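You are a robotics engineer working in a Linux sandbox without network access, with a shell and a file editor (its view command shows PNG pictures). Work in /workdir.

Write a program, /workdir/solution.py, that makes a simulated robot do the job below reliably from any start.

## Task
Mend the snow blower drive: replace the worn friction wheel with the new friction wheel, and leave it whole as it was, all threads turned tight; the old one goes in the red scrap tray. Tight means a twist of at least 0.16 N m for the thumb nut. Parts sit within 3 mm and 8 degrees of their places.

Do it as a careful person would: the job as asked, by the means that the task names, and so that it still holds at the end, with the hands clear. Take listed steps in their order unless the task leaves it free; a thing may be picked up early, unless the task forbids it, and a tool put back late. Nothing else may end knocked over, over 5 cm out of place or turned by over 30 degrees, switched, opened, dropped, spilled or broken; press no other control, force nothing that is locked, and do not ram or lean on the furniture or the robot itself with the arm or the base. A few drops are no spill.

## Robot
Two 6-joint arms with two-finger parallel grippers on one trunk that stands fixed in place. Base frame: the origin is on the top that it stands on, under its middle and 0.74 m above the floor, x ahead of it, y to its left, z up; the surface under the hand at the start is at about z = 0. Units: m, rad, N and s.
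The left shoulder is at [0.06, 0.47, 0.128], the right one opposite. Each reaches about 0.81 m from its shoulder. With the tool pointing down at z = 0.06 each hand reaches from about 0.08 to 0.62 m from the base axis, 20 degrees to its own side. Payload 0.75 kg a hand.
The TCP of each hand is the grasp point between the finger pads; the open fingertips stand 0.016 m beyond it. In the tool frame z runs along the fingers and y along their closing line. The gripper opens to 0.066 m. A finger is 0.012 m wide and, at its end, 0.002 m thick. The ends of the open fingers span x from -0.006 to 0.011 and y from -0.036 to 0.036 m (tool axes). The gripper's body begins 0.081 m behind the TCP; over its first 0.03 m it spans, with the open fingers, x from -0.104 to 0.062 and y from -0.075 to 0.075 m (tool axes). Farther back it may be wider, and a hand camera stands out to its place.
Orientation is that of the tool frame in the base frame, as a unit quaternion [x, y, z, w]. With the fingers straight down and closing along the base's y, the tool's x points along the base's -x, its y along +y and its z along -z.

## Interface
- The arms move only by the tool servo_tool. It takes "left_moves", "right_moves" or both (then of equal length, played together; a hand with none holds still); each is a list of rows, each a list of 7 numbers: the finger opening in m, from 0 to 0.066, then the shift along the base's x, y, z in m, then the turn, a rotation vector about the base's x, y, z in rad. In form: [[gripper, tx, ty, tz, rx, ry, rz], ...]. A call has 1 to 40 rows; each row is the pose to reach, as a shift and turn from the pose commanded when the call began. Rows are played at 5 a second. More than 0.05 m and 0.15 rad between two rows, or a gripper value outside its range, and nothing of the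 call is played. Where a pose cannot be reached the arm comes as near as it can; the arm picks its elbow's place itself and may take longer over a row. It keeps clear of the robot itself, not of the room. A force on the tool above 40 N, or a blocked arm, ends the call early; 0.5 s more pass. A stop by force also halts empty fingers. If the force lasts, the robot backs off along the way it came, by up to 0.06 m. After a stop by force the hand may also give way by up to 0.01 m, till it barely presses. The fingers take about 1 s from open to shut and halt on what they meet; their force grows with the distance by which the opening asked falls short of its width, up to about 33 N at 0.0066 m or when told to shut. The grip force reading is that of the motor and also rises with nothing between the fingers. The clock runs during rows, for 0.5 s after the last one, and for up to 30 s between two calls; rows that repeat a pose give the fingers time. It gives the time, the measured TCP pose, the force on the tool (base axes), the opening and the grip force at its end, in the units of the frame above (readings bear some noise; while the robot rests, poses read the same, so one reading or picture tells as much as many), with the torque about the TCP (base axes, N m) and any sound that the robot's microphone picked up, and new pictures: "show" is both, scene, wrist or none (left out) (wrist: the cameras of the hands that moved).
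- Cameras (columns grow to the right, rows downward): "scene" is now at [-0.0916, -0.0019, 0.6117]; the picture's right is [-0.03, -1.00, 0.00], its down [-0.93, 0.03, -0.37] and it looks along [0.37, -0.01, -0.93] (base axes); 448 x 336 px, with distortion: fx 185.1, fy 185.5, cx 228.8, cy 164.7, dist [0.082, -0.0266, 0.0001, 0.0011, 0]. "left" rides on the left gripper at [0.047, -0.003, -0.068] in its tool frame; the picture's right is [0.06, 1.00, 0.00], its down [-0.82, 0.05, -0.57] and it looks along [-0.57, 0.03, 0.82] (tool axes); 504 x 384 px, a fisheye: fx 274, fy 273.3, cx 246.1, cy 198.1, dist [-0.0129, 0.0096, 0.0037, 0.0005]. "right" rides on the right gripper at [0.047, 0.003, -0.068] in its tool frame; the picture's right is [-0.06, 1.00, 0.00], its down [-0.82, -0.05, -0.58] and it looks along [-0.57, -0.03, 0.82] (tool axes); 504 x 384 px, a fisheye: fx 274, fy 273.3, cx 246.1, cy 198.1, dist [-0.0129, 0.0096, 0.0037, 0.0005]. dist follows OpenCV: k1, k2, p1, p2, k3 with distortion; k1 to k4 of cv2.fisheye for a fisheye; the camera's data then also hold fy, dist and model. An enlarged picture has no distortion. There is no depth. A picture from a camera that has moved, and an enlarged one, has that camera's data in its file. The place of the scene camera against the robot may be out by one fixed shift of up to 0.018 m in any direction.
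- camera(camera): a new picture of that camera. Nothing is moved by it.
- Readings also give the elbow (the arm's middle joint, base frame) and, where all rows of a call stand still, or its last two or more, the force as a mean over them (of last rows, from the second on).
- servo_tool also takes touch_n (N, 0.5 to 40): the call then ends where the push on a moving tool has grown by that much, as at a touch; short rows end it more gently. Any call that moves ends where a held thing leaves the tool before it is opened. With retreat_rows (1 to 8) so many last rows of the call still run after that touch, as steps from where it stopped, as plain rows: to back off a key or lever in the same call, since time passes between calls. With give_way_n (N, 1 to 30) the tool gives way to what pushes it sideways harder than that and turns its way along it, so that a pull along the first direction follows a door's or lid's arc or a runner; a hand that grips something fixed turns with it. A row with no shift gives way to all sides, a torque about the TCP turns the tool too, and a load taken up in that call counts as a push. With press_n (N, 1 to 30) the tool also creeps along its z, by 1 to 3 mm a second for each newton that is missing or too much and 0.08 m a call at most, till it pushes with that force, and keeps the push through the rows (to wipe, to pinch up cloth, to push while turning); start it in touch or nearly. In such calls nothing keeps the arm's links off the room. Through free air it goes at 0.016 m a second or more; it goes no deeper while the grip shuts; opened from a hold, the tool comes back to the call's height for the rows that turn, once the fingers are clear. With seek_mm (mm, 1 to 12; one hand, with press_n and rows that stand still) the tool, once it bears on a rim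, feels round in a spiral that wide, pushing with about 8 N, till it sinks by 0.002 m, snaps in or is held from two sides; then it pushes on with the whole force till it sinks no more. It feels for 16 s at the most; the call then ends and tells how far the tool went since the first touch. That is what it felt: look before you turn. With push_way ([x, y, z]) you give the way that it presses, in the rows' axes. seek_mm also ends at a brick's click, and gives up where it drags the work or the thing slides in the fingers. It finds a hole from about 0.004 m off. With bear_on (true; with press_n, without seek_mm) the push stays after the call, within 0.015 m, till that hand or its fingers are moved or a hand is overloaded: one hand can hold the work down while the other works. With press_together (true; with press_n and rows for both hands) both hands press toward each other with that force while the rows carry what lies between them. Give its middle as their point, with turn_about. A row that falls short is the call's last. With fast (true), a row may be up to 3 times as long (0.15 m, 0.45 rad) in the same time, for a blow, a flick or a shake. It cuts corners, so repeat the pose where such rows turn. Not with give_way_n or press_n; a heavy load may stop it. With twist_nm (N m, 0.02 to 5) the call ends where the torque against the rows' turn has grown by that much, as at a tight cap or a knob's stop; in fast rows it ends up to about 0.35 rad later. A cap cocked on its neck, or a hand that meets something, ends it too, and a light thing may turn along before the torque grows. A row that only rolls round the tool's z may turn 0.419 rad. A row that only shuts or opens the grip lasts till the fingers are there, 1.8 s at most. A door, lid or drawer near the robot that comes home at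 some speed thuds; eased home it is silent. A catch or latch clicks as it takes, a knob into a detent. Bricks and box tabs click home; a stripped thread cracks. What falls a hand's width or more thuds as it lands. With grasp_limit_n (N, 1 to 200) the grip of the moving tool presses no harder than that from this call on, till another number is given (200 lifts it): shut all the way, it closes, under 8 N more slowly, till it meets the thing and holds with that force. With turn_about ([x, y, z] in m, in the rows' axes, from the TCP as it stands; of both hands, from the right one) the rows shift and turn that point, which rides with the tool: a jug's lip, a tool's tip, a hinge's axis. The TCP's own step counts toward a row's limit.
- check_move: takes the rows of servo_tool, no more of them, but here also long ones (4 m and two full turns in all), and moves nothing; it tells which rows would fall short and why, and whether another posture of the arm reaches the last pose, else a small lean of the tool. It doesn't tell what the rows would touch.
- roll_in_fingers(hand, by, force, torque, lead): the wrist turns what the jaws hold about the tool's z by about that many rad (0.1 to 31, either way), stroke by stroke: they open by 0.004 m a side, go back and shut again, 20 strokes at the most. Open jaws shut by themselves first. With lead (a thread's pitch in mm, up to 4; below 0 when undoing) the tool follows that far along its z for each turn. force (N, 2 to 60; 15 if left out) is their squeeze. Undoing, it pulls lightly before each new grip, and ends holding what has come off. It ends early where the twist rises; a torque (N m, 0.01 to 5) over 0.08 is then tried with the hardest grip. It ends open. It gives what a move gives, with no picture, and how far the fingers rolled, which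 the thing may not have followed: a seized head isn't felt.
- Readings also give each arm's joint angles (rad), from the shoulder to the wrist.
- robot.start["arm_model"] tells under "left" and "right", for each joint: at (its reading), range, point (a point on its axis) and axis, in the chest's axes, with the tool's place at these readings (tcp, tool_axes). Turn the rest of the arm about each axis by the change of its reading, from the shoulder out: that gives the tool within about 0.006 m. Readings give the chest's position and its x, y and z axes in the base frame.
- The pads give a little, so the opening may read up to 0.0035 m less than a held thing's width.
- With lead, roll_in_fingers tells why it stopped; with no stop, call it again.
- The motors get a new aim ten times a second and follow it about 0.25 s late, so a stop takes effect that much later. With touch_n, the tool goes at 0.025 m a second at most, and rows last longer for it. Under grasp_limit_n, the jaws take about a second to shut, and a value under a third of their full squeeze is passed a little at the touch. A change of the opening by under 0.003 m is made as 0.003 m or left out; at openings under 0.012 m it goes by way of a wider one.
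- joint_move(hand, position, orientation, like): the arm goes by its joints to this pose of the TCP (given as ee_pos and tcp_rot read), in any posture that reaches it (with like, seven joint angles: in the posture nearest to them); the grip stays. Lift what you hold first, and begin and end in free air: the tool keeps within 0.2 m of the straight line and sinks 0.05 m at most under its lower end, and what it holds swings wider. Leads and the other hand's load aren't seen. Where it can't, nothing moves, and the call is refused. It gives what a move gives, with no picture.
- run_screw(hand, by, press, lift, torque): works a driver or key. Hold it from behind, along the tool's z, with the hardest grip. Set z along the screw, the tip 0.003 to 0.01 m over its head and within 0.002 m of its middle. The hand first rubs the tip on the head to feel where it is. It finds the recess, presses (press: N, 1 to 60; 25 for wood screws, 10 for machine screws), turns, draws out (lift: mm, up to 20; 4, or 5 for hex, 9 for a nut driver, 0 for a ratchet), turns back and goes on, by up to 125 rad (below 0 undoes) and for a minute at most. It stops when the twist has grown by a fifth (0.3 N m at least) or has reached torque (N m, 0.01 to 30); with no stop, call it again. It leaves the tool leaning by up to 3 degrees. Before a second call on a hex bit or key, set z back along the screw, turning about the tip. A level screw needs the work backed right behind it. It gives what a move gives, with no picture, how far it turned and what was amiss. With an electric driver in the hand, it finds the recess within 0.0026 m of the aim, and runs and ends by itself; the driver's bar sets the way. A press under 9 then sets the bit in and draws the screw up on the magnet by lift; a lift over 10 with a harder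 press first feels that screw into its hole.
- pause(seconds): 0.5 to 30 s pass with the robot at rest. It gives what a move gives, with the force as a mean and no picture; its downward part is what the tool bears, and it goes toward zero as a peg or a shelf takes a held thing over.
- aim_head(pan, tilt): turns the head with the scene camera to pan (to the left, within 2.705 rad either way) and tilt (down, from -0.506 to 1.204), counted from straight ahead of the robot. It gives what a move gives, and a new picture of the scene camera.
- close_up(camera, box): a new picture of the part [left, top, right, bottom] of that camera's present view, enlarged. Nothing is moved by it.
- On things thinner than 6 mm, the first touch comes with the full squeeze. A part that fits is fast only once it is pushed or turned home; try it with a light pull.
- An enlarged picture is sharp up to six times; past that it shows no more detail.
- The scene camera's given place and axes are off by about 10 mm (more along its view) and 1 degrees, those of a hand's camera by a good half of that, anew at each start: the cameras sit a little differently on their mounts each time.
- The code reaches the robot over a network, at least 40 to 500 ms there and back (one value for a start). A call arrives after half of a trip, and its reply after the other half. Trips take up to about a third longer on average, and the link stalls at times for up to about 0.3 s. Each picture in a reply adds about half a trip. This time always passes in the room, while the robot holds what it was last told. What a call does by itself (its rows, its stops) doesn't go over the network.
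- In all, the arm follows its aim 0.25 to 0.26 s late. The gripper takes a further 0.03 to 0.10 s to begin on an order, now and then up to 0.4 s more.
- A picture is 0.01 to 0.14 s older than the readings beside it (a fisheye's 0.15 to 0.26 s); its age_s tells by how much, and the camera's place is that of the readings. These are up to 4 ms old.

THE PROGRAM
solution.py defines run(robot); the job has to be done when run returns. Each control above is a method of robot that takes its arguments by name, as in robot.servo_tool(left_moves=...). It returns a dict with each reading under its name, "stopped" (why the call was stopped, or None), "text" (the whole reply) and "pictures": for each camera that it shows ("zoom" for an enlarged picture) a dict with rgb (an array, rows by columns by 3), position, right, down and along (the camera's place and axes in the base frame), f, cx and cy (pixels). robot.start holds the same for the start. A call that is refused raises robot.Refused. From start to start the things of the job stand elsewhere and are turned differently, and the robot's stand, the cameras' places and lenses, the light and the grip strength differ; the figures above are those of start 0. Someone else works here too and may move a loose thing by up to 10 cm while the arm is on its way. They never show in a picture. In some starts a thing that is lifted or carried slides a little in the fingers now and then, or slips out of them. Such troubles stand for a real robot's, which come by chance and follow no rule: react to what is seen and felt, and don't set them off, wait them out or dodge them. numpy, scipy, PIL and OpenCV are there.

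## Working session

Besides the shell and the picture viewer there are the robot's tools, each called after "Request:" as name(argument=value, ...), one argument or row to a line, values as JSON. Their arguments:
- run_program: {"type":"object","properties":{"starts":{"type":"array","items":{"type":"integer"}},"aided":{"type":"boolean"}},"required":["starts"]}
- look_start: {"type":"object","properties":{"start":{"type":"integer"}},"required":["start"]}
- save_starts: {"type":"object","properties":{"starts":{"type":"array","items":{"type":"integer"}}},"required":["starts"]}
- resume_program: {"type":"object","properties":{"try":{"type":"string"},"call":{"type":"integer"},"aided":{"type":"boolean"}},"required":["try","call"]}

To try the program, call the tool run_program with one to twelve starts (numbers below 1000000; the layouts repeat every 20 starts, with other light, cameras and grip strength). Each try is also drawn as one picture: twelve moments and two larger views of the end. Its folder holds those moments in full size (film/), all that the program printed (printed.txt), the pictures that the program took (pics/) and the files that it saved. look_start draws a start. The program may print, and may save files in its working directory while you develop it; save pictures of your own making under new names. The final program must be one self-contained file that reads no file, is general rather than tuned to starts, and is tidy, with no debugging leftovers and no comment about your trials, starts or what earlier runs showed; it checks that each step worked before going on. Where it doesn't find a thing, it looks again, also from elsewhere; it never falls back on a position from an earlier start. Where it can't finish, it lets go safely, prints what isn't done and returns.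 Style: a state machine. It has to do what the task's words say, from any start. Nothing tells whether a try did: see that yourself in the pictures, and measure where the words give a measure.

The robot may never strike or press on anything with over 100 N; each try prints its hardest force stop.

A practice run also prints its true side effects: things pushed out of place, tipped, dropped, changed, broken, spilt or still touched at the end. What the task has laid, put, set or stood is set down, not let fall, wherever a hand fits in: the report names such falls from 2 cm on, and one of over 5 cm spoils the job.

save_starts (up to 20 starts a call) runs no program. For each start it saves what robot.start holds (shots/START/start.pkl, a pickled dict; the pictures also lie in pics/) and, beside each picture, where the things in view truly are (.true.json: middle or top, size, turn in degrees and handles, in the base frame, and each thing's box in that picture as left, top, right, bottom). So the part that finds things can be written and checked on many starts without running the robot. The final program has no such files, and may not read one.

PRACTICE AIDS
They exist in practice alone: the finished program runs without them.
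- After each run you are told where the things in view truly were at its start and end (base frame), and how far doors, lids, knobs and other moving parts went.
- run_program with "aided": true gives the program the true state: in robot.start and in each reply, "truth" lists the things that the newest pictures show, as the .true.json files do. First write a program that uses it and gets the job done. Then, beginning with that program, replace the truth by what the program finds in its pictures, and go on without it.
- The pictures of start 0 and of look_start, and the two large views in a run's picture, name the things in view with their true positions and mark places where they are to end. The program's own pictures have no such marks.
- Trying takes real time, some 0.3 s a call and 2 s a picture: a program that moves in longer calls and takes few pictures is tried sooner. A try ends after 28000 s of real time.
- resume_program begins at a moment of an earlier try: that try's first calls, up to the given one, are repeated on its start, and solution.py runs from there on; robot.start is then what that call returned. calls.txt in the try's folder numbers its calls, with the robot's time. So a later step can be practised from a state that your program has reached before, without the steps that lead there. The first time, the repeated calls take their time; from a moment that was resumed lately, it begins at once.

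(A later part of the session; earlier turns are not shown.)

```bash
cd /workdir; ls; ls dev; cat dev/build.sh; cat dev/p1_vision.py
```

```text
__pycache__
dev
mos.py
pics
runs
shots
solution.py
start0
tab.py
__pycache__
a1.py
a2.py
a3.py
build.sh
devtools.py
fing.py
geo.py
h.py
mounts.pkl
p1_vision.py
p2_parts.py
p3_hand.py
show.py
v.py
x1.py
x2.py
xbase.py
#!/bin/bash
cd /workdir/dev; cat p1_vision.py p2_parts.py p3_hand.py "$@" > ../solution.py; python3 -m py_compile ../solution.py
import cv2
import numpy as np
from scipy.spatial.transform import Rotation

MM = 1e-3
DEG = np.pi / 180
UP = np.array([0.0, 0.0, 1.0])


# ---------------------------------------------------------------- rigid motions

def pose(rot=None, at=(0, 0, 0)):
    T = np.eye(4)
    if rot is not None:
        T[:3, :3] = rot
    T[:3, 3] = at
    return T


def inverse(T):
    return pose(T[:3, :3].T, -T[:3, :3].T @ T[:3, 3])


def turn(vector):
    return Rotation.from_rotvec(vector).as_matrix()


def rotvec(T):
    return Rotation.from_matrix(T[:3, :3]).as_rotvec()


def carry(T, points):
    return np.asarray(points, float) @ T[:3, :3].T + T[:3, 3]


def motion(x):
    return pose(turn(x[3:]), x[:3])


def flat(at, yaw=0.0):
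    return pose(turn(UP * yaw), at)


def yaw_of(T):
    return np.arctan2(T[1, 0], T[0, 0])


def tilt_of(T):
    return np.arccos(np.clip(T[2, 2], -1, 1))


def moved(T, shift):
    return pose(T[:3, :3], T[:3, 3] + shift)


def difference(A, B):
    """The shift and the turn (base axes) that take pose B to pose A."""
    return np.r_[A[:3, 3] - B[:3, 3], rotvec(A[:3, :3] @ B[:3, :3].T)]


def displaced(T, x):
    return pose(turn(x[3:]) @ T[:3, :3], T[:3, 3] + x[:3])


def wrap(angle, period=2 * np.pi):
    return (angle + period / 2) % period - period / 2


def norm(v):
    return np.linalg.norm(v, axis=-1)


def unit(v):
    return v / (norm(v)[..., None] + 1e-12)


# ---------------------------------------------------------------- pictures

class View:
    """A picture with its camera. `place` is the camera's pose in the base frame."""

    def __init__(self, picture):
        self.rgb = picture['rgb']
        axes = np.array([picture['right'], picture['down'], picture['along']], float).T
        self.place = pose(Rotation.from_matrix(axes).as_matrix(), picture['position'])
        self.f = np.array([picture['f'], picture.get('fy', picture['f'])])
        self.c = np.array([picture['cx'], picture['cy']])
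        self.model = picture.get('model')
        self.dist = np.array(picture.get('dist', np.zeros(5)), float)
        self.fingers = None
        self.cues = {}

    def pixels(self, points):
        """Projects points given in the camera's frame."""
        xy, z, k = points[..., :2], points[..., 2:], self.dist
        if self.model == 'fisheye':
            r = norm(xy)[..., None] + 1e-12
            a = np.arctan2(r, z)
            b = a * a
            q = xy / r * a * (1 + b * (k[0] + b * (k[1] + b * (k[2] + b * k[3]))))
        else:
            q = xy / np.maximum(z, 1e-4)
            if self.model:
                b = np.minimum((q * q).sum(-1, keepdims=True), 2.5)
                q = q * (1 + b * (k[0] + b * k[1]) + 2 * (q @ k[[3, 2]])[..., None]) + b * k[[3, 2]]
        return q * self.f + self.c

    def rays(self, uv):
        """Directions, in the base frame, in which these pixels look."""
        uv = np.asarray(uv, float).reshape(-1, 1, 2)
        K = np.array([[self.f[0], 0, self.c[0]], [0, self.f[1], self.c[1]], [0, 0, 1]])
        if self.model == 'fisheye':
            q = cv2.fisheye.undistortPoints(uv, K, self.dist[:4])
        else:
            q = cv2.undistortPoints(uv, K, self.dist)
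        return unit(np.c_[q.reshape(-1, 2), np.ones(len(q))]) @ self.place[:3, :3].T

    def project(self, points):
        return self.pixels(carry(inverse(self.place), points))

    def on_level(self, uv, z):
        d, eye = self.rays(uv), self.place[:3, 3]
        return eye + d * ((z - eye[2]) / np.minimum(d[:, 2], -1e-3))[:, None]

    def shows(self, points):
        """Which points (base frame) lie inside the picture and not behind the hand's own fingers."""
        local = carry(inverse(self.place), points)
        uv = self.pixels(local)
        size = np.array(self.rgb.shape[1::-1])
        seen = (local[..., 2] > 0.01) & (uv > 4).all(-1) & (uv < size - 5).all(-1)
        if self.fingers is not None:
            for planes in self.fingers:
                seen &= (unit(local) @ planes.T < -0.012).any(-1)
        return seen

    def cue(self, name):
        """The picture as one number a pixel: how light, red, blue, golden or green it is."""
        if name not in self.cues:
            r, g, b = cv2.split(cv2.GaussianBlur(self.rgb.astype(np.float32), (0, 0), 0.7))
            total = r + g + b + 90
            self.cues[name] = {'light': lambda: np.sqrt(total / 3 - 26) / 6,
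                               'red': lambda: 2.5 * (r - g) / total,
                               'blue': lambda: 2.5 * (b - r) / total,
                               'gold': lambda: 3.5 * (g - b) / total,
                               'green': lambda: 4.0 * (g - r) / total}[name]()
        return self.cues[name]

    def sample(self, name, uv):
        uv = uv.astype(np.float32)
        return cv2.remap(self.cue(name), uv[..., 0], uv[..., 1], cv2.INTER_LINEAR,
                         borderMode=cv2.BORDER_REPLICATE)


CUES = ('light', 'red', 'blue', 'gold', 'green')
EDGE = np.dtype([('at', float, 3), ('along', float, 3), ('out', float, 3), ('cue', int), ('sign', int),
                 ('rank', int), ('far', bool), ('tag', 'U8')])


def edge(at, along, out, cue, sign, rank=0, far=False, tag=''):
    """Points of an outline. sign is +1 where the cue falls outward, -1 where it rises, 0 for either.
    Rank 0 is used to find a thing, higher ranks only to refine; `far` edges show only as a silhouette."""
    e = np.zeros(len(at), EDGE)
    e['at'], e['along'], e['out'] = at, along, out
    e['cue'], e['sign'], e['rank'], e['far'], e['tag'] = CUES.index(cue), sign, rank, far, tag
    return e


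def ring(radius, z, cue, sign, rank=0, far=False, at=(0, 0), tag=''):
    """A level circle; lengths in mm."""
    a = np.linspace(0, 2 * np.pi, int(np.clip(3 * radius, 24, 120)), endpoint=False)
    out = np.c_[np.cos(a), np.sin(a), 0 * a]
    return edge((np.r_[at, z] + radius * out) * MM, np.cross(UP, out), out, cue, sign, rank, far, tag)


def line(a, b, out, count, cue, sign, rank=0, tag=''):
    """A straight edge; lengths in mm."""
    a, b = np.array(a, float), np.array(b, float)
    share = (np.arange(count)[:, None] + 1) / (count + 1)
    return edge((a + (b - a) * share) * MM, unit(b - a), out, cue, sign, rank, tag=tag)


class Shape:
    """What can be seen of a thing: its edges, the upright tubes (x, y, bore, radius, foot, top; mm)
    that make up its body, and the posts (x, y, radius, foot, top, cue, sign, rank) whose sides show."""

    def __init__(self, edges=(), tubes=(), posts=()):
        self.edges = np.concatenate([np.zeros(0, EDGE), *edges])
        self.tubes, self.posts = list(tubes), list(posts)

    def __add__(self, other):
        return Shape([self.edges, other.edges], self.tubes + other.tubes, self.posts + other.posts)

    def shifted(self, x, y, z):
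        edges = self.edges.copy()
        edges['at'] += np.array([x, y, z]) * MM
        return Shape([edges], [(a + x, b + y, c, d, e + z, f + z) for a, b, c, d, e, f in self.tubes],
                     [(a + x, b + y, c, d + z, e + z, *rest) for a, b, c, d, e, *rest in self.posts])

    def hides(self, points, eye):
        """Which points the body hides from the eye (all in the shape's frame)."""
        hidden = np.zeros(len(points), bool)
        d = eye - points
        rise = np.where(np.abs(d[:, 2]) < 1e-9, 1e-9, d[:, 2])
        skin = 0.2 * MM
        for x, y, bore, radius, foot, top in np.reshape(self.tubes, (-1, 6)) * MM:
            ends = (np.array([[foot + skin], [top - skin]]) - points[:, 2]) / rise
            t0, t1 = np.clip(np.sort(ends, axis=0), 0, 1)
            q = points[:, :2] - (x, y)
            nearest = np.clip(-(q * d[:, :2]).sum(1) / (norm(d[:, :2]) ** 2 + 1e-12), t0, t1)
            r0, r1, least = (norm(q + d[:, :2] * t[:, None]) for t in (t0, t1, nearest))
            hidden |= (t1 > t0) & (least < radius - skin) & (np.maximum(r0, r1) > (bore + skin) * (bore > 0))
        return hidden

    def outline(self, eye):
        """The edges that can be seen from the eye (in the shape's frame)."""
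        edges = [self.edges]
        for x, y, radius, foot, top, cue, sign, rank in self.posts:
            to_eye = eye[:2] / MM - (x, y)
            if norm(to_eye) > 1.5 * radius:
                for side in (-1, 1):
                    a = np.arctan2(to_eye[1], to_eye[0]) + side * np.arccos(radius / norm(to_eye))
                    out = np.array([np.cos(a), np.sin(a), 0])
                    edges.append(line((x, y, foot) + radius * out, (x, y, top) + radius * out, out,
                                      int(np.clip(top - foot, 4, 20) // 1.5), cue, sign, rank, tag='post'))
        e = np.concatenate(edges)
        e = e[~(e['far'] & (((eye - e['at']) * e['out']).sum(1) > 0))]
        return e[~self.hides(e['at'], eye)]


def seen_edges(view, shape, T, others=()):
    """The edges of a shape at pose T that the picture should show; `others` are (shape, pose) in the way."""
    eye = view.place[:3, 3]
    e = shape.outline(carry(inverse(T), eye))
    points = carry(T, e['at'])
    keep = view.shows(points)
    for other, place in others:
        keep &= ~other.hides(carry(inverse(place), points), carry(inverse(place), eye))
    return e[keep]


def measure(view, e, T, reach):
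    """Looks across each expected edge for the real one; gives its pixel, the normal and whether it was found."""
    uv = view.project(carry(T, e['at']))
    along = unit(view.project(carry(T, e['at'] + 1e-4 * e['along'])) - uv)
    normal = along[:, ::-1] * (1, -1)
    normal *= np.sign(((view.project(carry(T, e['at'] + 1e-4 * e['out'])) - uv) * normal).sum(1))[:, None]
    t = np.arange(-reach - 1.5, reach + 1.6, 0.5)
    profile = np.zeros((len(e), len(t)))
    for cue in np.unique(e['cue']):
        k = e['cue'] == cue
        profile[k] = view.sample(CUES[cue], uv[k, None] + normal[k, None] * t[:, None])
    step, t = (profile[:, :-4] - profile[:, 4:]) / 2, t[2:-2]
    step = np.where(e['sign'][:, None] == 0, np.abs(step), step * e['sign'][:, None])
    best = np.argmax((step * (1 - 0.4 * (t / reach) ** 2))[:, 1:-1], axis=1) + 1
    a, b, c = (step[np.arange(len(e)), best + i] for i in (-1, 0, 1))
    found = (b > 0.02) & (b >= a) & (b >= c)
    offset = t[best] + 0.25 * (a - c) / np.minimum(a - 2 * b + c, -1e-6)
    return uv + normal * (offset * found)[:, None], normal, found


class Fit:
    """Moves a shape from a guessed pose until its edges lie on those in one or more pictures.

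    `spread` is how far the guess may be off: shifts and turns in the frame `pivot`.
    `slack` is how far (m) an edge may lie from its guessed place."""

    def __init__(self, views, shapes, guess, spread, pivot=None, slack=0.006, others=()):
        views, shapes = (x if isinstance(x, list) else [x] for x in (views, shapes))
        pivot = guess if pivot is None else pivot
        self.place = lambda x: pivot @ motion(x) @ inverse(pivot) @ guess
        prior = np.diag(1 / np.square(spread))
        x = np.zeros(6)
        centre = carry(guess, shapes[0].edges['at'].mean(0))
        reach = max(3.0, slack * views[0].f[0] / norm(centre - views[0].place[:3, 3]))
        reaches = [reach]
        while reaches[-1] > 2:
            reaches.append(max(2, reaches[-1] * 0.62))
        for reach in reaches + [2]:
            rank = 0 if reach > 7 else 1 if reach > 3 else 2
            sets = []
            for view, shape in zip(views, shapes):
                e = seen_edges(view, shape, self.place(x), others)
                e = e[e['rank'] <= rank]
                if len(e):
                    sets.append((view, e, *measure(view, e, self.place(x), reach)))
            if not sets:
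                break
            found = np.concatenate([s[4] for s in sets])
            for scale in np.array([0.6, 0.3, 0.22]) * reach:
                r = self.misses(sets, x)
                J = np.array([self.misses(sets, x + h) - r for h in 1e-6 * np.eye(6)]).T * 1e6
                weighted = J.T * found / (scale ** 2 + r ** 2) / 4
                x = x - np.linalg.solve(weighted @ J + prior, weighted @ r + prior @ x)
        self.x, self.pose = x, self.place(x)
        self.edges, self.hit, self.doubt = np.zeros(0, EDGE), np.zeros(0, bool), np.array(spread)
        if sets:
            self.edges = np.concatenate([s[1] for s in sets])
            self.hit = found & (np.abs(self.misses(sets, x)) < 1.3)
            self.doubt = np.sqrt(np.diag(np.linalg.inv(weighted @ J + prior)))

    def misses(self, sets, x):
        T = self.place(x)
        return np.concatenate([((view.project(carry(T, e['at'])) - uv) * normal).sum(1)
                               for view, e, uv, normal, _ in sets])

    def share(self, tag=None, least=12):
        """The share of the main edges, or of those with a tag, that were found where they belong."""
        k = self.edges['rank'] == 0 if tag is None else self.edges['tag'] == tag
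        return self.hit[k].sum() / max(k.sum(), least)


def contrast(view, e, points, width):
    """For each row of points (base frame) of the edges e, from -1 to 1: how well the picture bears them out."""
    inner, outer = (view.project(points + s * width * e['out']) for s in (-1, 1))
    seen = view.shows(points)
    score = np.zeros(points.shape[:-1])
    for cue in np.unique(e['cue']):
        k = e['cue'] == cue
        score[:, k] = view.sample(CUES[cue], inner[:, k]) - view.sample(CUES[cue], outer[:, k])
    score = np.where(e['sign'] == 0, np.abs(score) * 2, score * e['sign'])
    return (np.clip(score / 0.3, -1, 1) * seen).sum(1) / np.maximum(seen.sum(1), 0.6 * len(e))


def search(view, shape, guess, span, step, yaws=(0.0,), count=3):
    """Tries a shape at level shifts (and yaws) from a guessed pose; gives the best (score, pose) pairs."""
    ticks = np.arange(-span, span + step / 2, step)
    shifts = np.stack(np.meshgrid(ticks, ticks, [0.0]), -1).reshape(-1, 3)
    shifts = shifts[norm(shifts) <= span + step]
    found = []
    for yaw in yaws:
        T = guess @ flat((0, 0, 0), yaw)
        e = shape.outline(carry(inverse(T), view.place[:3, 3]))
        e = e[e['rank'] == 0]
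        e = e[::len(e) // 70 + 1]
        e['out'] = e['out'] @ T[:3, :3].T
        points = carry(T, e['at'])
        scores = np.concatenate([contrast(view, e, points + part[:, None], 0.8 * step)
                                 for part in np.array_split(shifts, len(shifts) // 3000 + 1)])
        found += [(scores[i], moved(T, shifts[i])) for i in np.argsort(-scores)[:40 * count]]
    best = []
    for score, T in sorted(found, key=lambda f: -f[0]):
        if len(best) < count and all(norm((T - other)[:3, 3]) > 4 * step for _, other in best):
            best.append((score, T))
    return best
```

```bash
cd /workdir; cat dev/p2_parts.py; cat dev/p3_hand.py
```

```text
# ---------------------------------------------------------------- the parts (mm, each from its own underside)

THIRD = 2 * np.pi / 3
STUDS = [(50 * np.cos(k * THIRD), 50 * np.sin(k * THIRD)) for k in range(3)]

BEARING = Shape([ring(17.05, 12, 'blue', 1, tag='bearing'), ring(12.0, 12, 'blue', -1, 1, tag='bearing'),
                 ring(20, 11.5, 'light', 0, 2, far=True)], [(0, 0, 8.7, 19.8, 0, 12)])
NUT = Shape([ring(12.85, 31.6, 'red', 1, far=True, tag='nut'), ring(12.85, 19.9, 'red', 1, tag='nut')],
            [(0, 0, 0, 12.85, 19.9, 32), (0, 0, 0, 8, 0, 20)], [(0, 0, 13, 20, 31, 'red', 1, 1)])
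PLATE = Shape([ring(61.5, 3, 'light', 1, tag='plate'), ring(25.4, 15.8, 'light', 0, 2)],
              [(0, 0, 21, 61.5, 0, 3), (0, 0, 21, 25.4, 0, 16)])
WORN = Shape([ring(20.2, 22.7, 'red', 1, 2), ring(11.4, 22.7, 'light', 0, 2)],
             [(0, 0, 11.4, 20.2, 0, 24), (0, 0, 11.4, 64, 0, 3), (0, 0, 64, 75.5, 0, 16)])
SHAFT = Shape([ring(7.0, 119.3, 'light', 0, 2)], [(0, 0, 0, 8.5, 50, 118), (0, 0, 0, 10.5, 50, 105)])

FINGER_TIP = [(9.1, 1.6, 15.2), (9.1, 0, 15.2), (-0.5, 0, 14.9)]
FINGER_SIDES = [((16.25, 16.85, -20), FINGER_TIP[0]), (FINGER_TIP[1], FINGER_TIP[2]),
                (FINGER_TIP[2], (-22.4, 6.05, -45))]
FINGER_INSIDE = np.array([3, 12, -15])


def finger_sides(width):
    """For each finger, the straight edges (tool frame, mm) of its outline in the hand's camera, and a point in it."""
    for side in (-1, 1):
        def put(p):
            return (np.array(p) + (0, width / MM / 2, 0)) * (1, side, 1)
        yield [(put(a), put(b)) for a, b in FINGER_SIDES], put(FINGER_INSIDE)


def finger_planes(width, mount):
    """For each finger, the inward normals (camera frame) of the planes that bound what it hides."""
    for sides, inside in finger_sides(width):
        normals = np.array([unit(np.cross(*carry(inverse(mount), np.array(s) * MM))) for s in sides])
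        yield normals * np.sign(normals @ carry(inverse(mount), inside * MM))[:, None]


def finger_shape(width, mount):
    edges = []
    for (sides, _), planes in zip(finger_sides(width), finger_planes(width, mount)):
        for (a, b), inward, count in zip(sides, planes, (25, 6, 25)):
            edges.append(line(a, b, -mount[:3, :3] @ inward, count, 'light', -1))
    return Shape(edges)


# ---------------------------------------------------------------- an arm with its gripper and camera

OPEN = 0.066
JOINTS = [0, 1, 3, 4, 5, 6]
FRICTION_BAND = np.array([0.0045, 0.009, 0.007, 0.0025, 0.002, 0.003])
CAMERA_MOUNT = {'left': pose(turn([-0.4895, -0.4618, 1.4596]), [0.0470, -0.0028, -0.0690]),
                'right': pose(turn([-0.4688, -0.4982, 1.5750]), [0.0471, 0.0028, -0.0686])}


def pointing_down(heading, lean=0.0):
    """Tool axes with the camera looking toward `heading`; `lean` swings the fingers that way, too."""
    return turn(UP * heading) @ turn([0, np.pi - lean, 0])


def heading_of(tool):
    return np.arctan2(-tool[0, 1], tool[1, 1])


class Trouble(Exception):
    """A step did not work."""


class Hand:
    """Poses given to and by a hand are true ones: the motors' readings plus the error that its camera has seen."""

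    def __init__(self, link, side):
        self.link, self.side = link, side
        model, chest = link.last['arm_model'][side], np.array(link.last['chest position'])
        self.zero = np.array(model['at'])[JOINTS]
        self.limits = np.array(model['range'])[JOINTS]
        self.hinges = np.array(model['point'])[JOINTS] + chest
        self.axes = unit(np.array(model['axis'])[JOINTS])
        self.tool_at_zero = pose(Rotation.from_matrix(np.array(model['tool_axes']).T).as_matrix(),
                                 model['tcp'] + chest)
        self.shoulder = self.hinges[1]
        self.mount = CAMERA_MOUNT[side]
        self.error = np.zeros(6)
        self.friction = np.zeros(6)
        self.opening = OPEN

    def read(self, name):
        return np.array(self.link.last[f'{self.side}_{name}'])

    @property
    def joints(self):
        return self.read('joint angles')[JOINTS]

    @property
    def reading(self):
        return pose(Rotation.from_quat(self.read('tcp_rot')).as_matrix(), self.read('ee_pos'))

    @property
    def tool(self):
        return displaced(self.reading, self.error)

    @property
    def width(self):
        return float(self.read('width'))

    def azimuth(self, at):
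        return np.arctan2(at[1] - self.shoulder[1], at[0] - self.shoulder[0])

    def forward(self, q):
        """The tool's pose and its Jacobian at these joint angles."""
        T, axes, hinges = np.eye(4), [], []
        for axis, hinge, angle in zip(self.axes, self.hinges, q - self.zero):
            axes.append(T[:3, :3] @ axis)
            hinges.append(carry(T, hinge))
            rot = turn(axis * angle)
            T = T @ pose(rot, hinge - rot @ hinge)
        T = T @ self.tool_at_zero
        return T, np.vstack([np.cross(axes, T[:3, 3] - hinges).T, np.transpose(axes)])

    def solve(self, target, q):
        """Joint angles near q for a tool pose, and by how much they miss it."""
        for _ in range(40):
            T, J = self.forward(q)
            miss = difference(target, T)
            if norm(miss) < 1e-5:
                break
            step = np.linalg.solve(J.T @ J + 1e-5 * np.eye(6), J.T @ miss)
            q = q + step * min(1, 0.4 / norm(step))
        return q, norm(miss)

    def servo(self, rows, **options):
        before = self.joints
        reply = self.link.call('servo_tool', **{f'{self.side}_moves': np.asarray(rows, float).tolist()}, **options)
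        change = self.joints - before
        self.friction = np.where(np.abs(change) > 0.003, np.sign(change), self.friction)
        return reply

    def move(self, target, step=0.03, rest=1, exact=False, **options):
        """Goes straight toward a tool pose. `exact` first takes up the joints' friction, for fine moves."""
        start = self.reading
        goal = pose(turn(-self.error[3:]) @ target[:3, :3], target[:3, 3] - self.error[:3])
        way = difference(goal, start)
        before = self.joints
        if exact:
            J = self.forward(before)[1]
            wanted = np.linalg.solve(J.T @ J + 1e-6 * np.eye(6), J.T @ way)
            extra = FRICTION_BAND * (np.sign(wanted) - self.friction) * np.clip(np.abs(wanted) / 0.0015 - 0.4, 0, 1)
            way, friction = way + J @ extra, self.friction
        count = int(max(1, np.ceil(norm(way[:3]) / step), np.ceil(norm(way[3:]) / 0.13)))
        count = min(count, 40 - rest)
        rows = [[self.opening, *way * min(1, k / count)] for k in range(1, count + rest + 1)]
        reply = self.servo(rows, **options)
        if exact:
            left_over = wanted + extra - (self.joints - before)
            self.friction = np.clip(friction + left_over / FRICTION_BAND, -1, 1)
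        return reply

    def settle(self, target, near=0.6 * MM, tries=4):
        """Corrects until the tool is at a pose, level errors counting most."""
        for _ in range(tries):
            miss = difference(target, self.tool)
            if norm(miss * (1, 1, 0.5, 0.06, 0.06, 0.06)) < near:
                break
            self.move(target, exact=True)

    def grip(self, opening, rest=2, **options):
        self.opening = opening
        return self.servo([[opening, 0, 0, 0, 0, 0, 0]] * rest, **options)

    def view_of(self, picture):
        view = View(picture)
        view.reading = view.place @ inverse(CAMERA_MOUNT[self.side])
        view.reading[:3, 3] = self.reading[:3, 3]
        view.tool = displaced(view.reading, self.error)
        view.place = view.tool @ self.mount
        view.fingers = list(finger_planes(self.width, self.mount))
        return view

    def look(self):
        return self.view_of(self.link.call('camera', camera=self.side)['pictures'][self.side])

    def calibrate(self):
        """Finds how the camera sits on the hand from the outline of the fingers at two openings."""
        views, shapes = [], []
        for opening in (0.03, OPEN):
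            self.grip(opening, rest=4)
            view = self.look()
            view.place, view.fingers = self.mount, None
            views.append(view)
            shapes.append(finger_shape(self.width, self.mount))
        fit = Fit(views, shapes, np.eye(4), [0.004, 0.004, 0.007, 0.008, 0.008, 0.008], self.mount, slack=0.011)
        if fit.share() > 0.6:
            self.mount = inverse(fit.pose) @ self.mount
        return fit

    def correct(self, view, seen, true):
        """Takes in that a thing which truly has one pose was seen at another."""
        tool = true @ inverse(seen) @ view.tool
        self.error = difference(tool, view.reading)
        view.tool, view.place = tool, tool @ self.mount


class Link:
    """The robot, with its newest readings."""

    def __init__(self, robot):
        self.robot, self.last = robot, dict(robot.start)

    def call(self, name, **arguments):
        reply = getattr(self.robot, name)(**arguments)
        self.last.update(reply)
        return reply
```

```bash
cd /workdir; cat dev/devtools.py dev/xbase.py dev/x2.py dev/v.py dev/geo.py dev/show.py; nproc; free -g
```

```text
import pickle, time, glob, sys, numpy as np, cv2
np.set_printoptions(precision=4,suppress=True,linewidth=170)
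class Rec:
    def __init__(s,robot):
        s.r=robot; s.log=[('start',{},robot.start)]; s.start=robot.start; s.Refused=robot.Refused; s.n=0
    def __getattr__(s,n):
        if n.startswith('__'): raise AttributeError(n)
        def f(**k):
            t=time.time(); o=getattr(s.r,n)(**k); o['wall']=time.time()-t
            s.log.append((n,k,o)); s.n+=1
            return o
        return f
    def save(s): pickle.dump(s.log,open('log.pkl','wb'))
def extra(o):
    keys=('time','left_','right_','chest','head pan','right joints allow','left joints allow')
    return [l for l in o['text'].split('\n') if not l.startswith(keys)]
def overlay(S,view,shape,T,others=(),fit=None):
    im=view.rgb[...,::-1].copy(); e=S['seen_edges'](view,shape,T,others)
    hit=np.ones(len(e),bool)
    if fit is not None: e,hit=fit.edges,fit.hit
    for u,h in zip(view.project(S['carry'](T,e['at'])),hit): cv2.circle(im,tuple(np.round(u*16).astype(int)),11,(0,255,0) if h else (255,0,255),-1,cv2.LINE_AA,4)
    return im

import sys; sys.path.insert(0,'/workdir/dev')
from devtools import *
def drive_shape(bearing=True,nuts=(0,1,2)):
    s=SHAFT+WORN.shifted(0,0,50)+PLATE.shifted(0,0,53)
    if bearing: s=s+BEARING.shifted(0,0,105)
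    for k in nuts: s=s+NUT.shifted(*STUDS[k],56)
    return s
U6=np.array([1e3,1e3,1e3,57.3,57.3,57.3])
class X:
    def __init__(s,r,resume=None):
        s.r=r; s.base=0
        if resume:
            st=pickle.load(open(glob.glob(f'/workdir/runs/{resume[0]:03d}_*/state_{resume[1]}.pkl')[0],'rb')); s.base=resume[1]
            r.start={**st['last'],**r.start}
        s.link=Link(r); s.h=Hand(s.link,'right'); s.o=Hand(s.link,'left')
        if resume:
            s.h.__dict__.update(st['h']); s.o.__dict__.update(st['o']); s.c=st['c']; s.k=st['k']
        else: s.c=np.array(s.tr('ball bearing')[0][0])*[1,1,0]; s.k={}
        s.D=flat(s.c)
    def mark(s,name=''):
        d=lambda h:{k:v for k,v in h.__dict__.items() if k!='link'}
        n=s.r.n+s.base; pickle.dump(dict(last={k:v for k,v in s.link.last.items() if k!='pictures'},h=d(s.h),o=d(s.o),c=s.c,k=s.k),open(f'state_{n}.pkl','wb')); print('MARK',n,name)
    def tr(s,n): return [(x['centre'],x['yaw'],x['tilt']) for x in s.link.last['truth'] if x['name']==n]
    def say(s,t,G=None):
        h=s.h
        print(s.r.n,t,((h.tool[:3,3]-s.c)*1e3).round(1),'hd %.0f'%(heading_of(h.tool)/DEG),'' if G is None else 'miss %s'%(difference(G,h.tool)*U6).round(1),'F',h.read('wrist_force'),'T',h.read('torque'),'w',h.width,h.read('grasp_force'),(s.link.last['stopped'] or '')[:70],extra(s.link.last))
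    def loc(s,shape,slack=0.006):
        h=s.h; v=h.look(); f=Fit(v,shape,s.D,[.005,.005,.005,.04,.04,.08],pose(None,v.tool[:3,3]),slack=slack); h.correct(v,f.pose,s.D)
        print(s.r.n,'loc',round(f.share(),2),(h.error*U6).round(2),(f.doubt*U6).round(2))
    def go(s,G,**k): s.h.move(G,exact=True,**k); s.h.settle(G,tries=3)
def run(robot):
    r=Rec(robot)
    try: main(r)
    finally: r.save()
def main(r):
    x=X(r); h=x.h; c=x.c
    h.calibrate(); az=h.azimuth(c)
    h.move(pose(pointing_down(az),c+[0,0,0.17])); x.loc(drive_shape(),0.016)
    G=pose(pointing_down(az),c+[0,0,0.145])@pose(None,[-0.003,0,0]); x.go(G); x.say('hover',G); x.loc(drive_shape())
    G=moved(G,[0,0,-0.024]); x.go(G,step=0.01); x.say('down',G)
    h.grip(0.0,rest=2); x.say('grip',G)
    h.move(moved(G,[0,0,0.035]),step=0.008); x.say('lift')
    P=pose(pointing_down(az),c+[0.08,-0.17,0.15]); h.move(P); h.move(moved(P,[0,0,-0.12])); h.move(moved(P,[0,0,-0.15]),step=0.004,touch_n=4); x.say('touch')
    h.grip(0.05); h.move(moved(h.tool,[0,0,0.15])); h.grip(0.036)
    x.mark('bearing parked')
    n=c+np.r_[STUDS[2],0]*MM; S=drive_shape(False); hd=60*DEG-50*DEG
    G=pose(pointing_down(hd),n+[0,0,0.15]); h.move(G); x.loc(S)
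    G=pose(pointing_down(hd),n+[0,0,0.112]); x.go(G); x.loc(S)
    G=pose(pointing_down(hd),n+[0,0,0.089]); x.go(G,step=0.01); x.say('down',G); x.loc(S)
    x.mark('at nut')
    A=100*DEG; rise=1.25*MM*100/360
    for k in range(40):
        ax=-h.reading[:3,2]
        rows=[[0,0,0,0,0,0,0]]+[[0,0,0,0,*(ax*A*i/5)] for i in range(1,6)]+[[0,0,0,0.004,*(ax*A)]]*2
        z0=h.tool[2,3]; h.opening=0; rep=h.servo(rows); x.say('turn %d wall %.1f t %.1f'%(k,rep['wall'],rep['time']))
        if k%3==0: h.look(); print('   ',[t for t in x.tr('thumb nut') if t[0][1]<c[1]-0.02])
        if h.tool[2,3]>z0+0.003: 
            x.mark('rose'); h.move(moved(h.tool,[0,0,0.006])); x.say('pull')
            if h.tool[2,3]>z0+0.007: break
            h.move(moved(h.tool,[0,0,-0.006]))
        rows=[[0.034,0,0,0,0,0,0]]+[[0.034,0,0,-0.004+rise,*(-ax*A*i/5)] for i in range(1,6)]
        h.opening=0.034; rep=h.servo(rows)
        if k%3==0: x.say('   back wall %.1f t %.1f'%(rep['wall'],rep['time']))
    h.move(moved(h.tool,[0,0,0.02])); h.look(); print(x.tr('thumb nut')); x.mark('end')
import numpy as np, cv2, pickle
from scipy.spatial.transform import Rotation as Ro
from scipy.optimize import least_squares
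np.set_printoptions(precision=4,suppress=True,linewidth=170)
def pose(R=None,p=(0,0,0)):
    T=np.eye(4)
    if R is not None: T[:3,:3]=R
    T[:3,3]=p; return T
def inv(T): return pose(T[:3,:3].T,-T[:3,:3].T@T[:3,3])
def rv(w): return Ro.from_rotvec(w).as_matrix()
def lg(R): return Ro.from_matrix(R[:3,:3]).as_rotvec()
def app(T,P): return np.asarray(P)@T[:3,:3].T+T[:3,3]
def ex(x): return pose(rv(x[3:6]),x[:3])
class View:
    def __init__(s,pic):
        s.rgb=pic['rgb']; R=np.array([pic['right'],pic['down'],pic['along']],float).T
        u,_,v=np.linalg.svd(R); s.T=pose(u@v,pic['position'])
        s.f=np.array([pic['f'],pic.get('fy',pic['f'])]); s.c=np.array([pic['cx'],pic['cy']])
        s.model=pic.get('model'); s.k=np.array(pic.get('dist',[0]*5),float)
        s.K=np.array([[s.f[0],0,s.c[0]],[0,s.f[1],s.c[1]],[0,0,1]])
    def pix(s,P):
        P=np.asarray(P,float); xy=P[...,:2]; z=P[...,2:]; k=s.k
        if s.model=='fisheye':
            r=np.linalg.norm(xy,axis=-1,keepdims=True)+1e-12; t=np.arctan2(r,z); t2=t*t
            q=xy/r*t*(1+t2*(k[0]+t2*(k[1]+t2*(k[2]+t2*k[3]))))
        else:
            q=xy/np.maximum(z,1e-4)
            if s.model:
                x,y=q[...,0],q[...,1]; r2=x*x+y*y; g=1+r2*(k[0]+r2*(k[1]+r2*k[4]))
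                q=np.stack([x*g+2*k[2]*x*y+k[3]*(r2+2*x*x),y*g+k[2]*(r2+2*y*y)+2*k[3]*x*y],-1)
        return q*s.f+s.c
    def rays(s,uv):
        uv=np.asarray(uv,float).reshape(-1,1,2)
        q=(cv2.fisheye.undistortPoints(uv,s.K,s.k[:4]) if s.model=='fisheye' else cv2.undistortPoints(uv,s.K,s.k)).reshape(-1,2)
        d=np.c_[q,np.ones(len(q))]; return d/np.linalg.norm(d,axis=1,keepdims=True)
def tcp(o,side): return pose(Ro.from_quat(o[side+'_tcp_rot']).as_matrix(),o[side+'_ee_pos'])
def load(run,start="*"):
    import glob
    return pickle.load(open(glob.glob(f'/workdir/runs/{run:03d}_start{start}/log.pkl')[0],'rb'))

def channel(v,name):
    c=v.__dict__.setdefault('ch',{})
    if name not in c:
        im=cv2.GaussianBlur(v.rgb.astype(np.float32),(0,0),0.7); r,g,b=im[...,0],im[...,1],im[...,2]; s=r+g+b
        if name=='lum': x=np.sqrt(s/3+4)/6
        elif name=='red': x=(r-g)/(s+90)*2.5
        elif name=='blue': x=(b-r)/(s+90)*2.5
        elif name=='gold': x=(g-b)/(s+90)*3.5
        c[name]=x
    return c[name]
def probe(v,uv,n,name,sign,reach,thr=0.03):
    """offset along n of the strongest edge; sign +1: channel falls along n"""
    t=np.arange(-reach-1.5,reach+1.6,0.5)
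    q=(uv[:,None]+n[:,None]*t[:,None]).astype(np.float32)
    p=cv2.remap(channel(v,name),q[...,0],q[...,1],cv2.INTER_LINEAR,borderMode=cv2.BORDER_REPLICATE)
    d=(p[:,:-4]-p[:,4:])/2; d=d*sign if sign else np.abs(d); t=t[2:-2]
    k=np.argmax((d*(1-0.4*(t/reach)**2))[:,1:-1],1)+1; i=np.arange(len(k))
    a,b,c=d[i,k-1],d[i,k],d[i,k+1]
    ok=(b>thr)&(b>=a)&(b>=c)
    off=t[k]+0.25*(a-c)/np.minimum(a-2*b+c,-1e-6)
    return off,b,ok

FA,FA2,FB,FC,FD=[np.array(p)/1e3 for p in ((9.1,0,15.2),(9.1,1.6,15.2),(-0.5,0,14.9),(-22.4,6.05,-45),(16.25,16.85,-20))]
def behind_fingers(Pt,eye,w,margin=0.012):
    d=Pt-eye; d/=np.linalg.norm(d,axis=1,keepdims=True); out=np.zeros(len(d),bool)
    for sg in (-1,1):
        m=lambda p:(p+[0,w/2,0])*[1,sg,1]-eye
        hid=np.ones(len(d),bool)
        for a,b in ((FD,FA2),(FA,FB),(FB,FC)):
            n=np.cross(m(a),m(b)); n*=np.sign(n@m(np.array([0.003,0.012,-0.015])))/np.linalg.norm(n)
            hid&=d@n>-margin
        out|=hid
    return out
def hidden(P,eye,solids,eps=0.0002):
    out=np.zeros(len(P),bool); d=eye-P; dz=np.where(np.abs(d[:,2])<1e-9,1e-9,d[:,2])
    for x,y,r0,r1,z0,z1 in solids:
        ta,tb=(z0+eps-P[:,2])/dz,(z1-eps-P[:,2])/dz
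        t0,t1=np.clip(np.minimum(ta,tb),0,1),np.clip(np.maximum(ta,tb),0,1)
        q=P[:,:2]-(x,y); tm=np.clip(-(q*d[:,:2]).sum(1)/((d[:,:2]**2).sum(1)+1e-12),t0,t1)
        rad=lambda t:np.linalg.norm(q+d[:,:2]*t[:,None],axis=1)
        out|=(t1>t0)&(rad(tm)<r1-eps)&(np.maximum(rad(t0),rad(t1))>r0+eps*(r0>0)-1e-9)
    return out
def ringpts(x,y,z,r,n):
    a=np.arange(n)*2*np.pi/n; u=np.c_[np.cos(a),np.sin(a),np.zeros(n)]
    return np.array([x,y,z])+r*u,u
def proj_edges(v,Tco,P,U):
    uv=v.pix(app(Tco,P)); t=v.pix(app(Tco,P+1e-4*np.c_[-U[:,1],U[:,0],U[:,2]]))-uv; o=v.pix(app(Tco,P+1e-4*U))-uv
    n=np.c_[t[:,1],-t[:,0]]; n/=np.linalg.norm(n,axis=1,keepdims=True); n*=np.sign((n*o).sum(1))[:,None]
    return uv,n

class Kin:
    def __init__(s,start,side):
        m=start['arm_model'][side]; s.idx=[0,1,3,4,5,6]
        s.at=np.array(m['at'])[s.idx]; s.pt=np.array(m['point'])[s.idx]+start['chest position']; a=np.array(m['axis'])[s.idx]; s.ax=a/np.linalg.norm(a,axis=1,keepdims=True)
        s.T0=pose(Ro.from_matrix(np.array(m['tool_axes']).T).as_matrix(),np.array(m['tcp'])+start['chest position'])
    def fk(s,q,jac=False):
        T=np.eye(4); A=[];P=[]
        for i in range(6):
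            A.append(T[:3,:3]@s.ax[i]); P.append(app(T,s.pt[i])); R=rv(s.ax[i]*(q[i]-s.at[i])); T=T@pose(R,s.pt[i]-R@s.pt[i])
        T=T@s.T0
        if not jac: return T
        A=np.array(A); return T,np.vstack([np.cross(A,T[:3,3]-np.array(P)).T,A.T])
    def ik(s,G,q):
        q=np.array(q,float)
        for _ in range(30):
            T,J=s.fk(q,True); e=np.r_[G[:3,3]-T[:3,3],lg(G@inv(T))]; q+=np.linalg.solve(J.T@J+1e-6*np.eye(6),J.T@e)
        return q
from v import *
import sys; sys.path.insert(0,'..')
from mos import mosaic
from scipy.sparse import lil_matrix
mounts=pickle.load(open('mounts.pkl','rb'))
ST=[(0.05*np.cos(a),0.05*np.sin(a)) for a in np.radians([0,120,240])]
def bundle(data,G,fixed,model,reaches,show,prior=(0.01,0.06)):
    names=[k for k in G if k not in fixed]; G=dict(G); X=np.zeros((len(data),6))
    for reach,use in reaches:
        M=[]
        for j,d in enumerate(data):
            v=d['v']; rings,solids=model(G,d); Tco=d['T']@ex(X[j]); eye=inv(Tco)[:3,3]; m=[]
            for i,(x,y,z,r,ch,sg,lev) in enumerate(rings):
                if lev>use: continue
                P,U=ringpts(x,y,z,r,int(np.clip(r*3000,24,120))); uv,n=proj_edges(v,Tco,P,U)
                ok=~hidden(P,eye,solids)&~behind_fingers(app(d['mount']@Tco,P),d['mount'][:3,3],d['w'])&(uv>4).all(1)&(uv[:,0]<v.rgb.shape[1]-4)&(uv[:,1]<v.rgb.shape[0]-4)&(app(Tco,P)[:,2]>0.01)
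                if ok.sum()<3: continue
                sc=v.f[0]/274
                off,st,k=probe(v,uv[ok],n[ok],ch,sg,max(2,reach*sc),0.02); idx=np.flatnonzero(ok)[k]
                m.append((i,U[idx],uv[idx]+n[idx]*off[k,None],n[idx]))
            M.append(m)
        def resj(j,G,x):
            d=data[j]; rings,_=model(G,d); Tco=d['T']@ex(x); r=[np.zeros(0)]
            for i,U,q,n in M[j]:
                xx,y,z,rr=rings[i][:4]; r.append(((d['v'].pix(app(Tco,np.array([xx,y,z])+rr*U))-q)*n).sum(1)/(d['v'].f[0]/274))
            return np.concatenate(r)
        free=names if reach<=3 else []
        for it in range(4):
            N=len(free)+X.size; H=np.zeros((N,N)); b=np.zeros(N)
            for j in range(len(data)):
                r=resj(j,G,X[j]); J=np.zeros((len(r),N))
                for a,k in enumerate(free): J[:,a]=(resj(j,{**G,k:G[k]+1e-6},X[j])-r)/1e-6
                for a in range(6): J[:,len(free)+6*j+a]=(resj(j,G,X[j]+1e-6*np.eye(6)[a])-r)/1e-6
                s=0.2*reach*(2 if it==0 else 1); W=1/(1+(r/s)**2)/s**2/4; H+=(J.T*W)@J; b+=(J.T*W)@r
            pw=np.r_[np.full(len(free),1/.002**2),np.tile([1/prior[0]**2]*3+[1/prior[1]**2]*3,len(data))]
            dx=-np.linalg.solve(H+np.diag(pw),b+pw*np.r_[np.zeros(len(free)),X.ravel()])
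            for a,k in enumerate(free): G[k]+=dx[a]
            X+=dx[len(free):].reshape(-1,6)
        print(reach,'med',[round(float(np.median(np.abs(resj(j,G,X[j])))),2) for j in range(len(data))])
    print({k:round(float(x)*1e3,2) for k,x in G.items()})
    ims=[]
    for j in show:
        d=data[j]; v=d['v']; im=v.rgb[...,::-1].copy(); rings,solids=model(G,d); Tco=d['T']@ex(X[j])
        for x,y,z,r,*_ in rings:
            P,U=ringpts(x,y,z,r,int(np.clip(r*2000,24,120))); ok=~hidden(P,inv(Tco)[:3,3],solids)&~behind_fingers(app(d['mount']@Tco,P),d['mount'][:3,3],d['w'])
            for u in v.pix(app(Tco,P[ok])): 
                if np.abs(u).max()<2000: cv2.circle(im,tuple(np.round(u*16).astype(int)),12,(0,255,0),-1,cv2.LINE_AA,4)
        ims.append(im)
    if ims: cv2.imwrite('../pics/m.png',mosaic(ims,3))
    for j,d in enumerate(data): d['Tfit']=d['T']@ex(X[j])
    return G
NOM={'left':pose(rv([-0.4895,-0.4618,1.4596]),[0.047,-0.0028,-0.069]),'right':pose(rv([-0.4688,-0.4982,1.575]),[0.0471,0.0028,-0.0686])}
def item(L,i,s,side,To):
    v=View(list(L[i][2]['pictures'].values())[0]); j=i
    while side+'_width' not in L[j][2]: j-=1
    m=mounts[(s,side)]; G=v.T@inv(NOM[side])
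    return dict(v=v,mount=m,w=L[j][2][side+'_width'],G=G,T=inv(G@m)@To,To=To,o=L[j][2])
if __name__=='__main__':
    G=dict(bo=17.6,bi=12.2,bz=117,br=20,nr=13.1,nz=88.5,nz0=76,pr=61.5,pz=56,cr=24,cz=69,hr=19,hz=74,hb=11.5,sr=7.5,sz=119,sc=50)
    G={k:x/1e3 for k,x in G.items()}
    def model(G,d):
        rings=[(0,0,G['bz'],G['bo'],'blue',1,0),(0,0,G['bz'],G['bi'],'blue',-1,1),(0,0,G['pz'],G['pr'],'lum',1,0),(0,0,G['bz']-.0005,G['br'],'lum',0,2),
          (0,0,G['cz']-.0005,G['cr'],'lum',0,2),(0,0,G['hz'],G['hr'],'red',1,2),(0,0,G['hz'],G['hb'],'lum',0,2),(0,0,G['sz'],G['sr'],'lum',0,2)]
        solids=[(0,0,0,G['br']-.0003,.105,G['bz']),(0,0,0,.0085,.05,G['sz']-.001),(0,0,0,.0105,.05,.105),(0,0,0,G['cr'],.05,G['cz']-.0005),(0,0,0,G['hr'],.05,G['hz']),(0,0,.064,.0755,.05,.066)]
        for x,y in ST:
            x*=G['sc']/.05; y*=G['sc']/.05
            rings+=[(x,y,G['nz'],G['nr'],'red',1,0),(x,y,G['nz0'],G['nr'],'red',1,1)]; solids+=[(x,y,0,G['nr'],G['nz0'],G['nz']),(x,y,0,.008,.056,.08)]
        return rings,solids
    data=[]
    for s in (14,2,12):
        L=load(5,s); c=[t for t in L[0][2]['truth'] if t['name']=='ball bearing'][0]['centre']
        for i in (21,22,24,25,27,28,30,31,33,34,36,37): data.append(item(L,i,s,'right',pose(None,[c[0],c[1],0])))
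    G=bundle(data,G,('bz','sc'),model,[(25,0),(16,0),(10,1),(6,1),(4,1),(3,1),(3,2),(2,2),(1.5,2),(1,2)],[0,1,5,7,11,15])
    for d in data:
        Gt=d['To']@inv(d['Tfit'])@inv(d['mount']); print(((Gt-d['G'])[:3,3]*1e3).round(1),np.degrees(lg(Gt@inv(d['G']))).round(2),d['o']['right_joint angles'])
# show.py run start cols scale idx...
from v import *
import sys; sys.path.insert(0,'/workdir')
from mos import mosaic
L=load(int(sys.argv[1]),sys.argv[2]); ims=[]
for a in sys.argv[5:]:
    for c,p in L[int(a)][2].get('pictures',{}).items():
        im=p['rgb'][...,::-1].copy(); cv2.putText(im,a+' '+c,(3,12),0,0.45,(0,255,255),1); ims.append(im)
cv2.imwrite('/workdir/pics/m.png',mosaic(ims,int(sys.argv[3]),float(sys.argv[4])))
2
               total        used        free      shared  buff/cache   available
Mem:               3           0           3           0           0           3
Swap:              0           0           0
```

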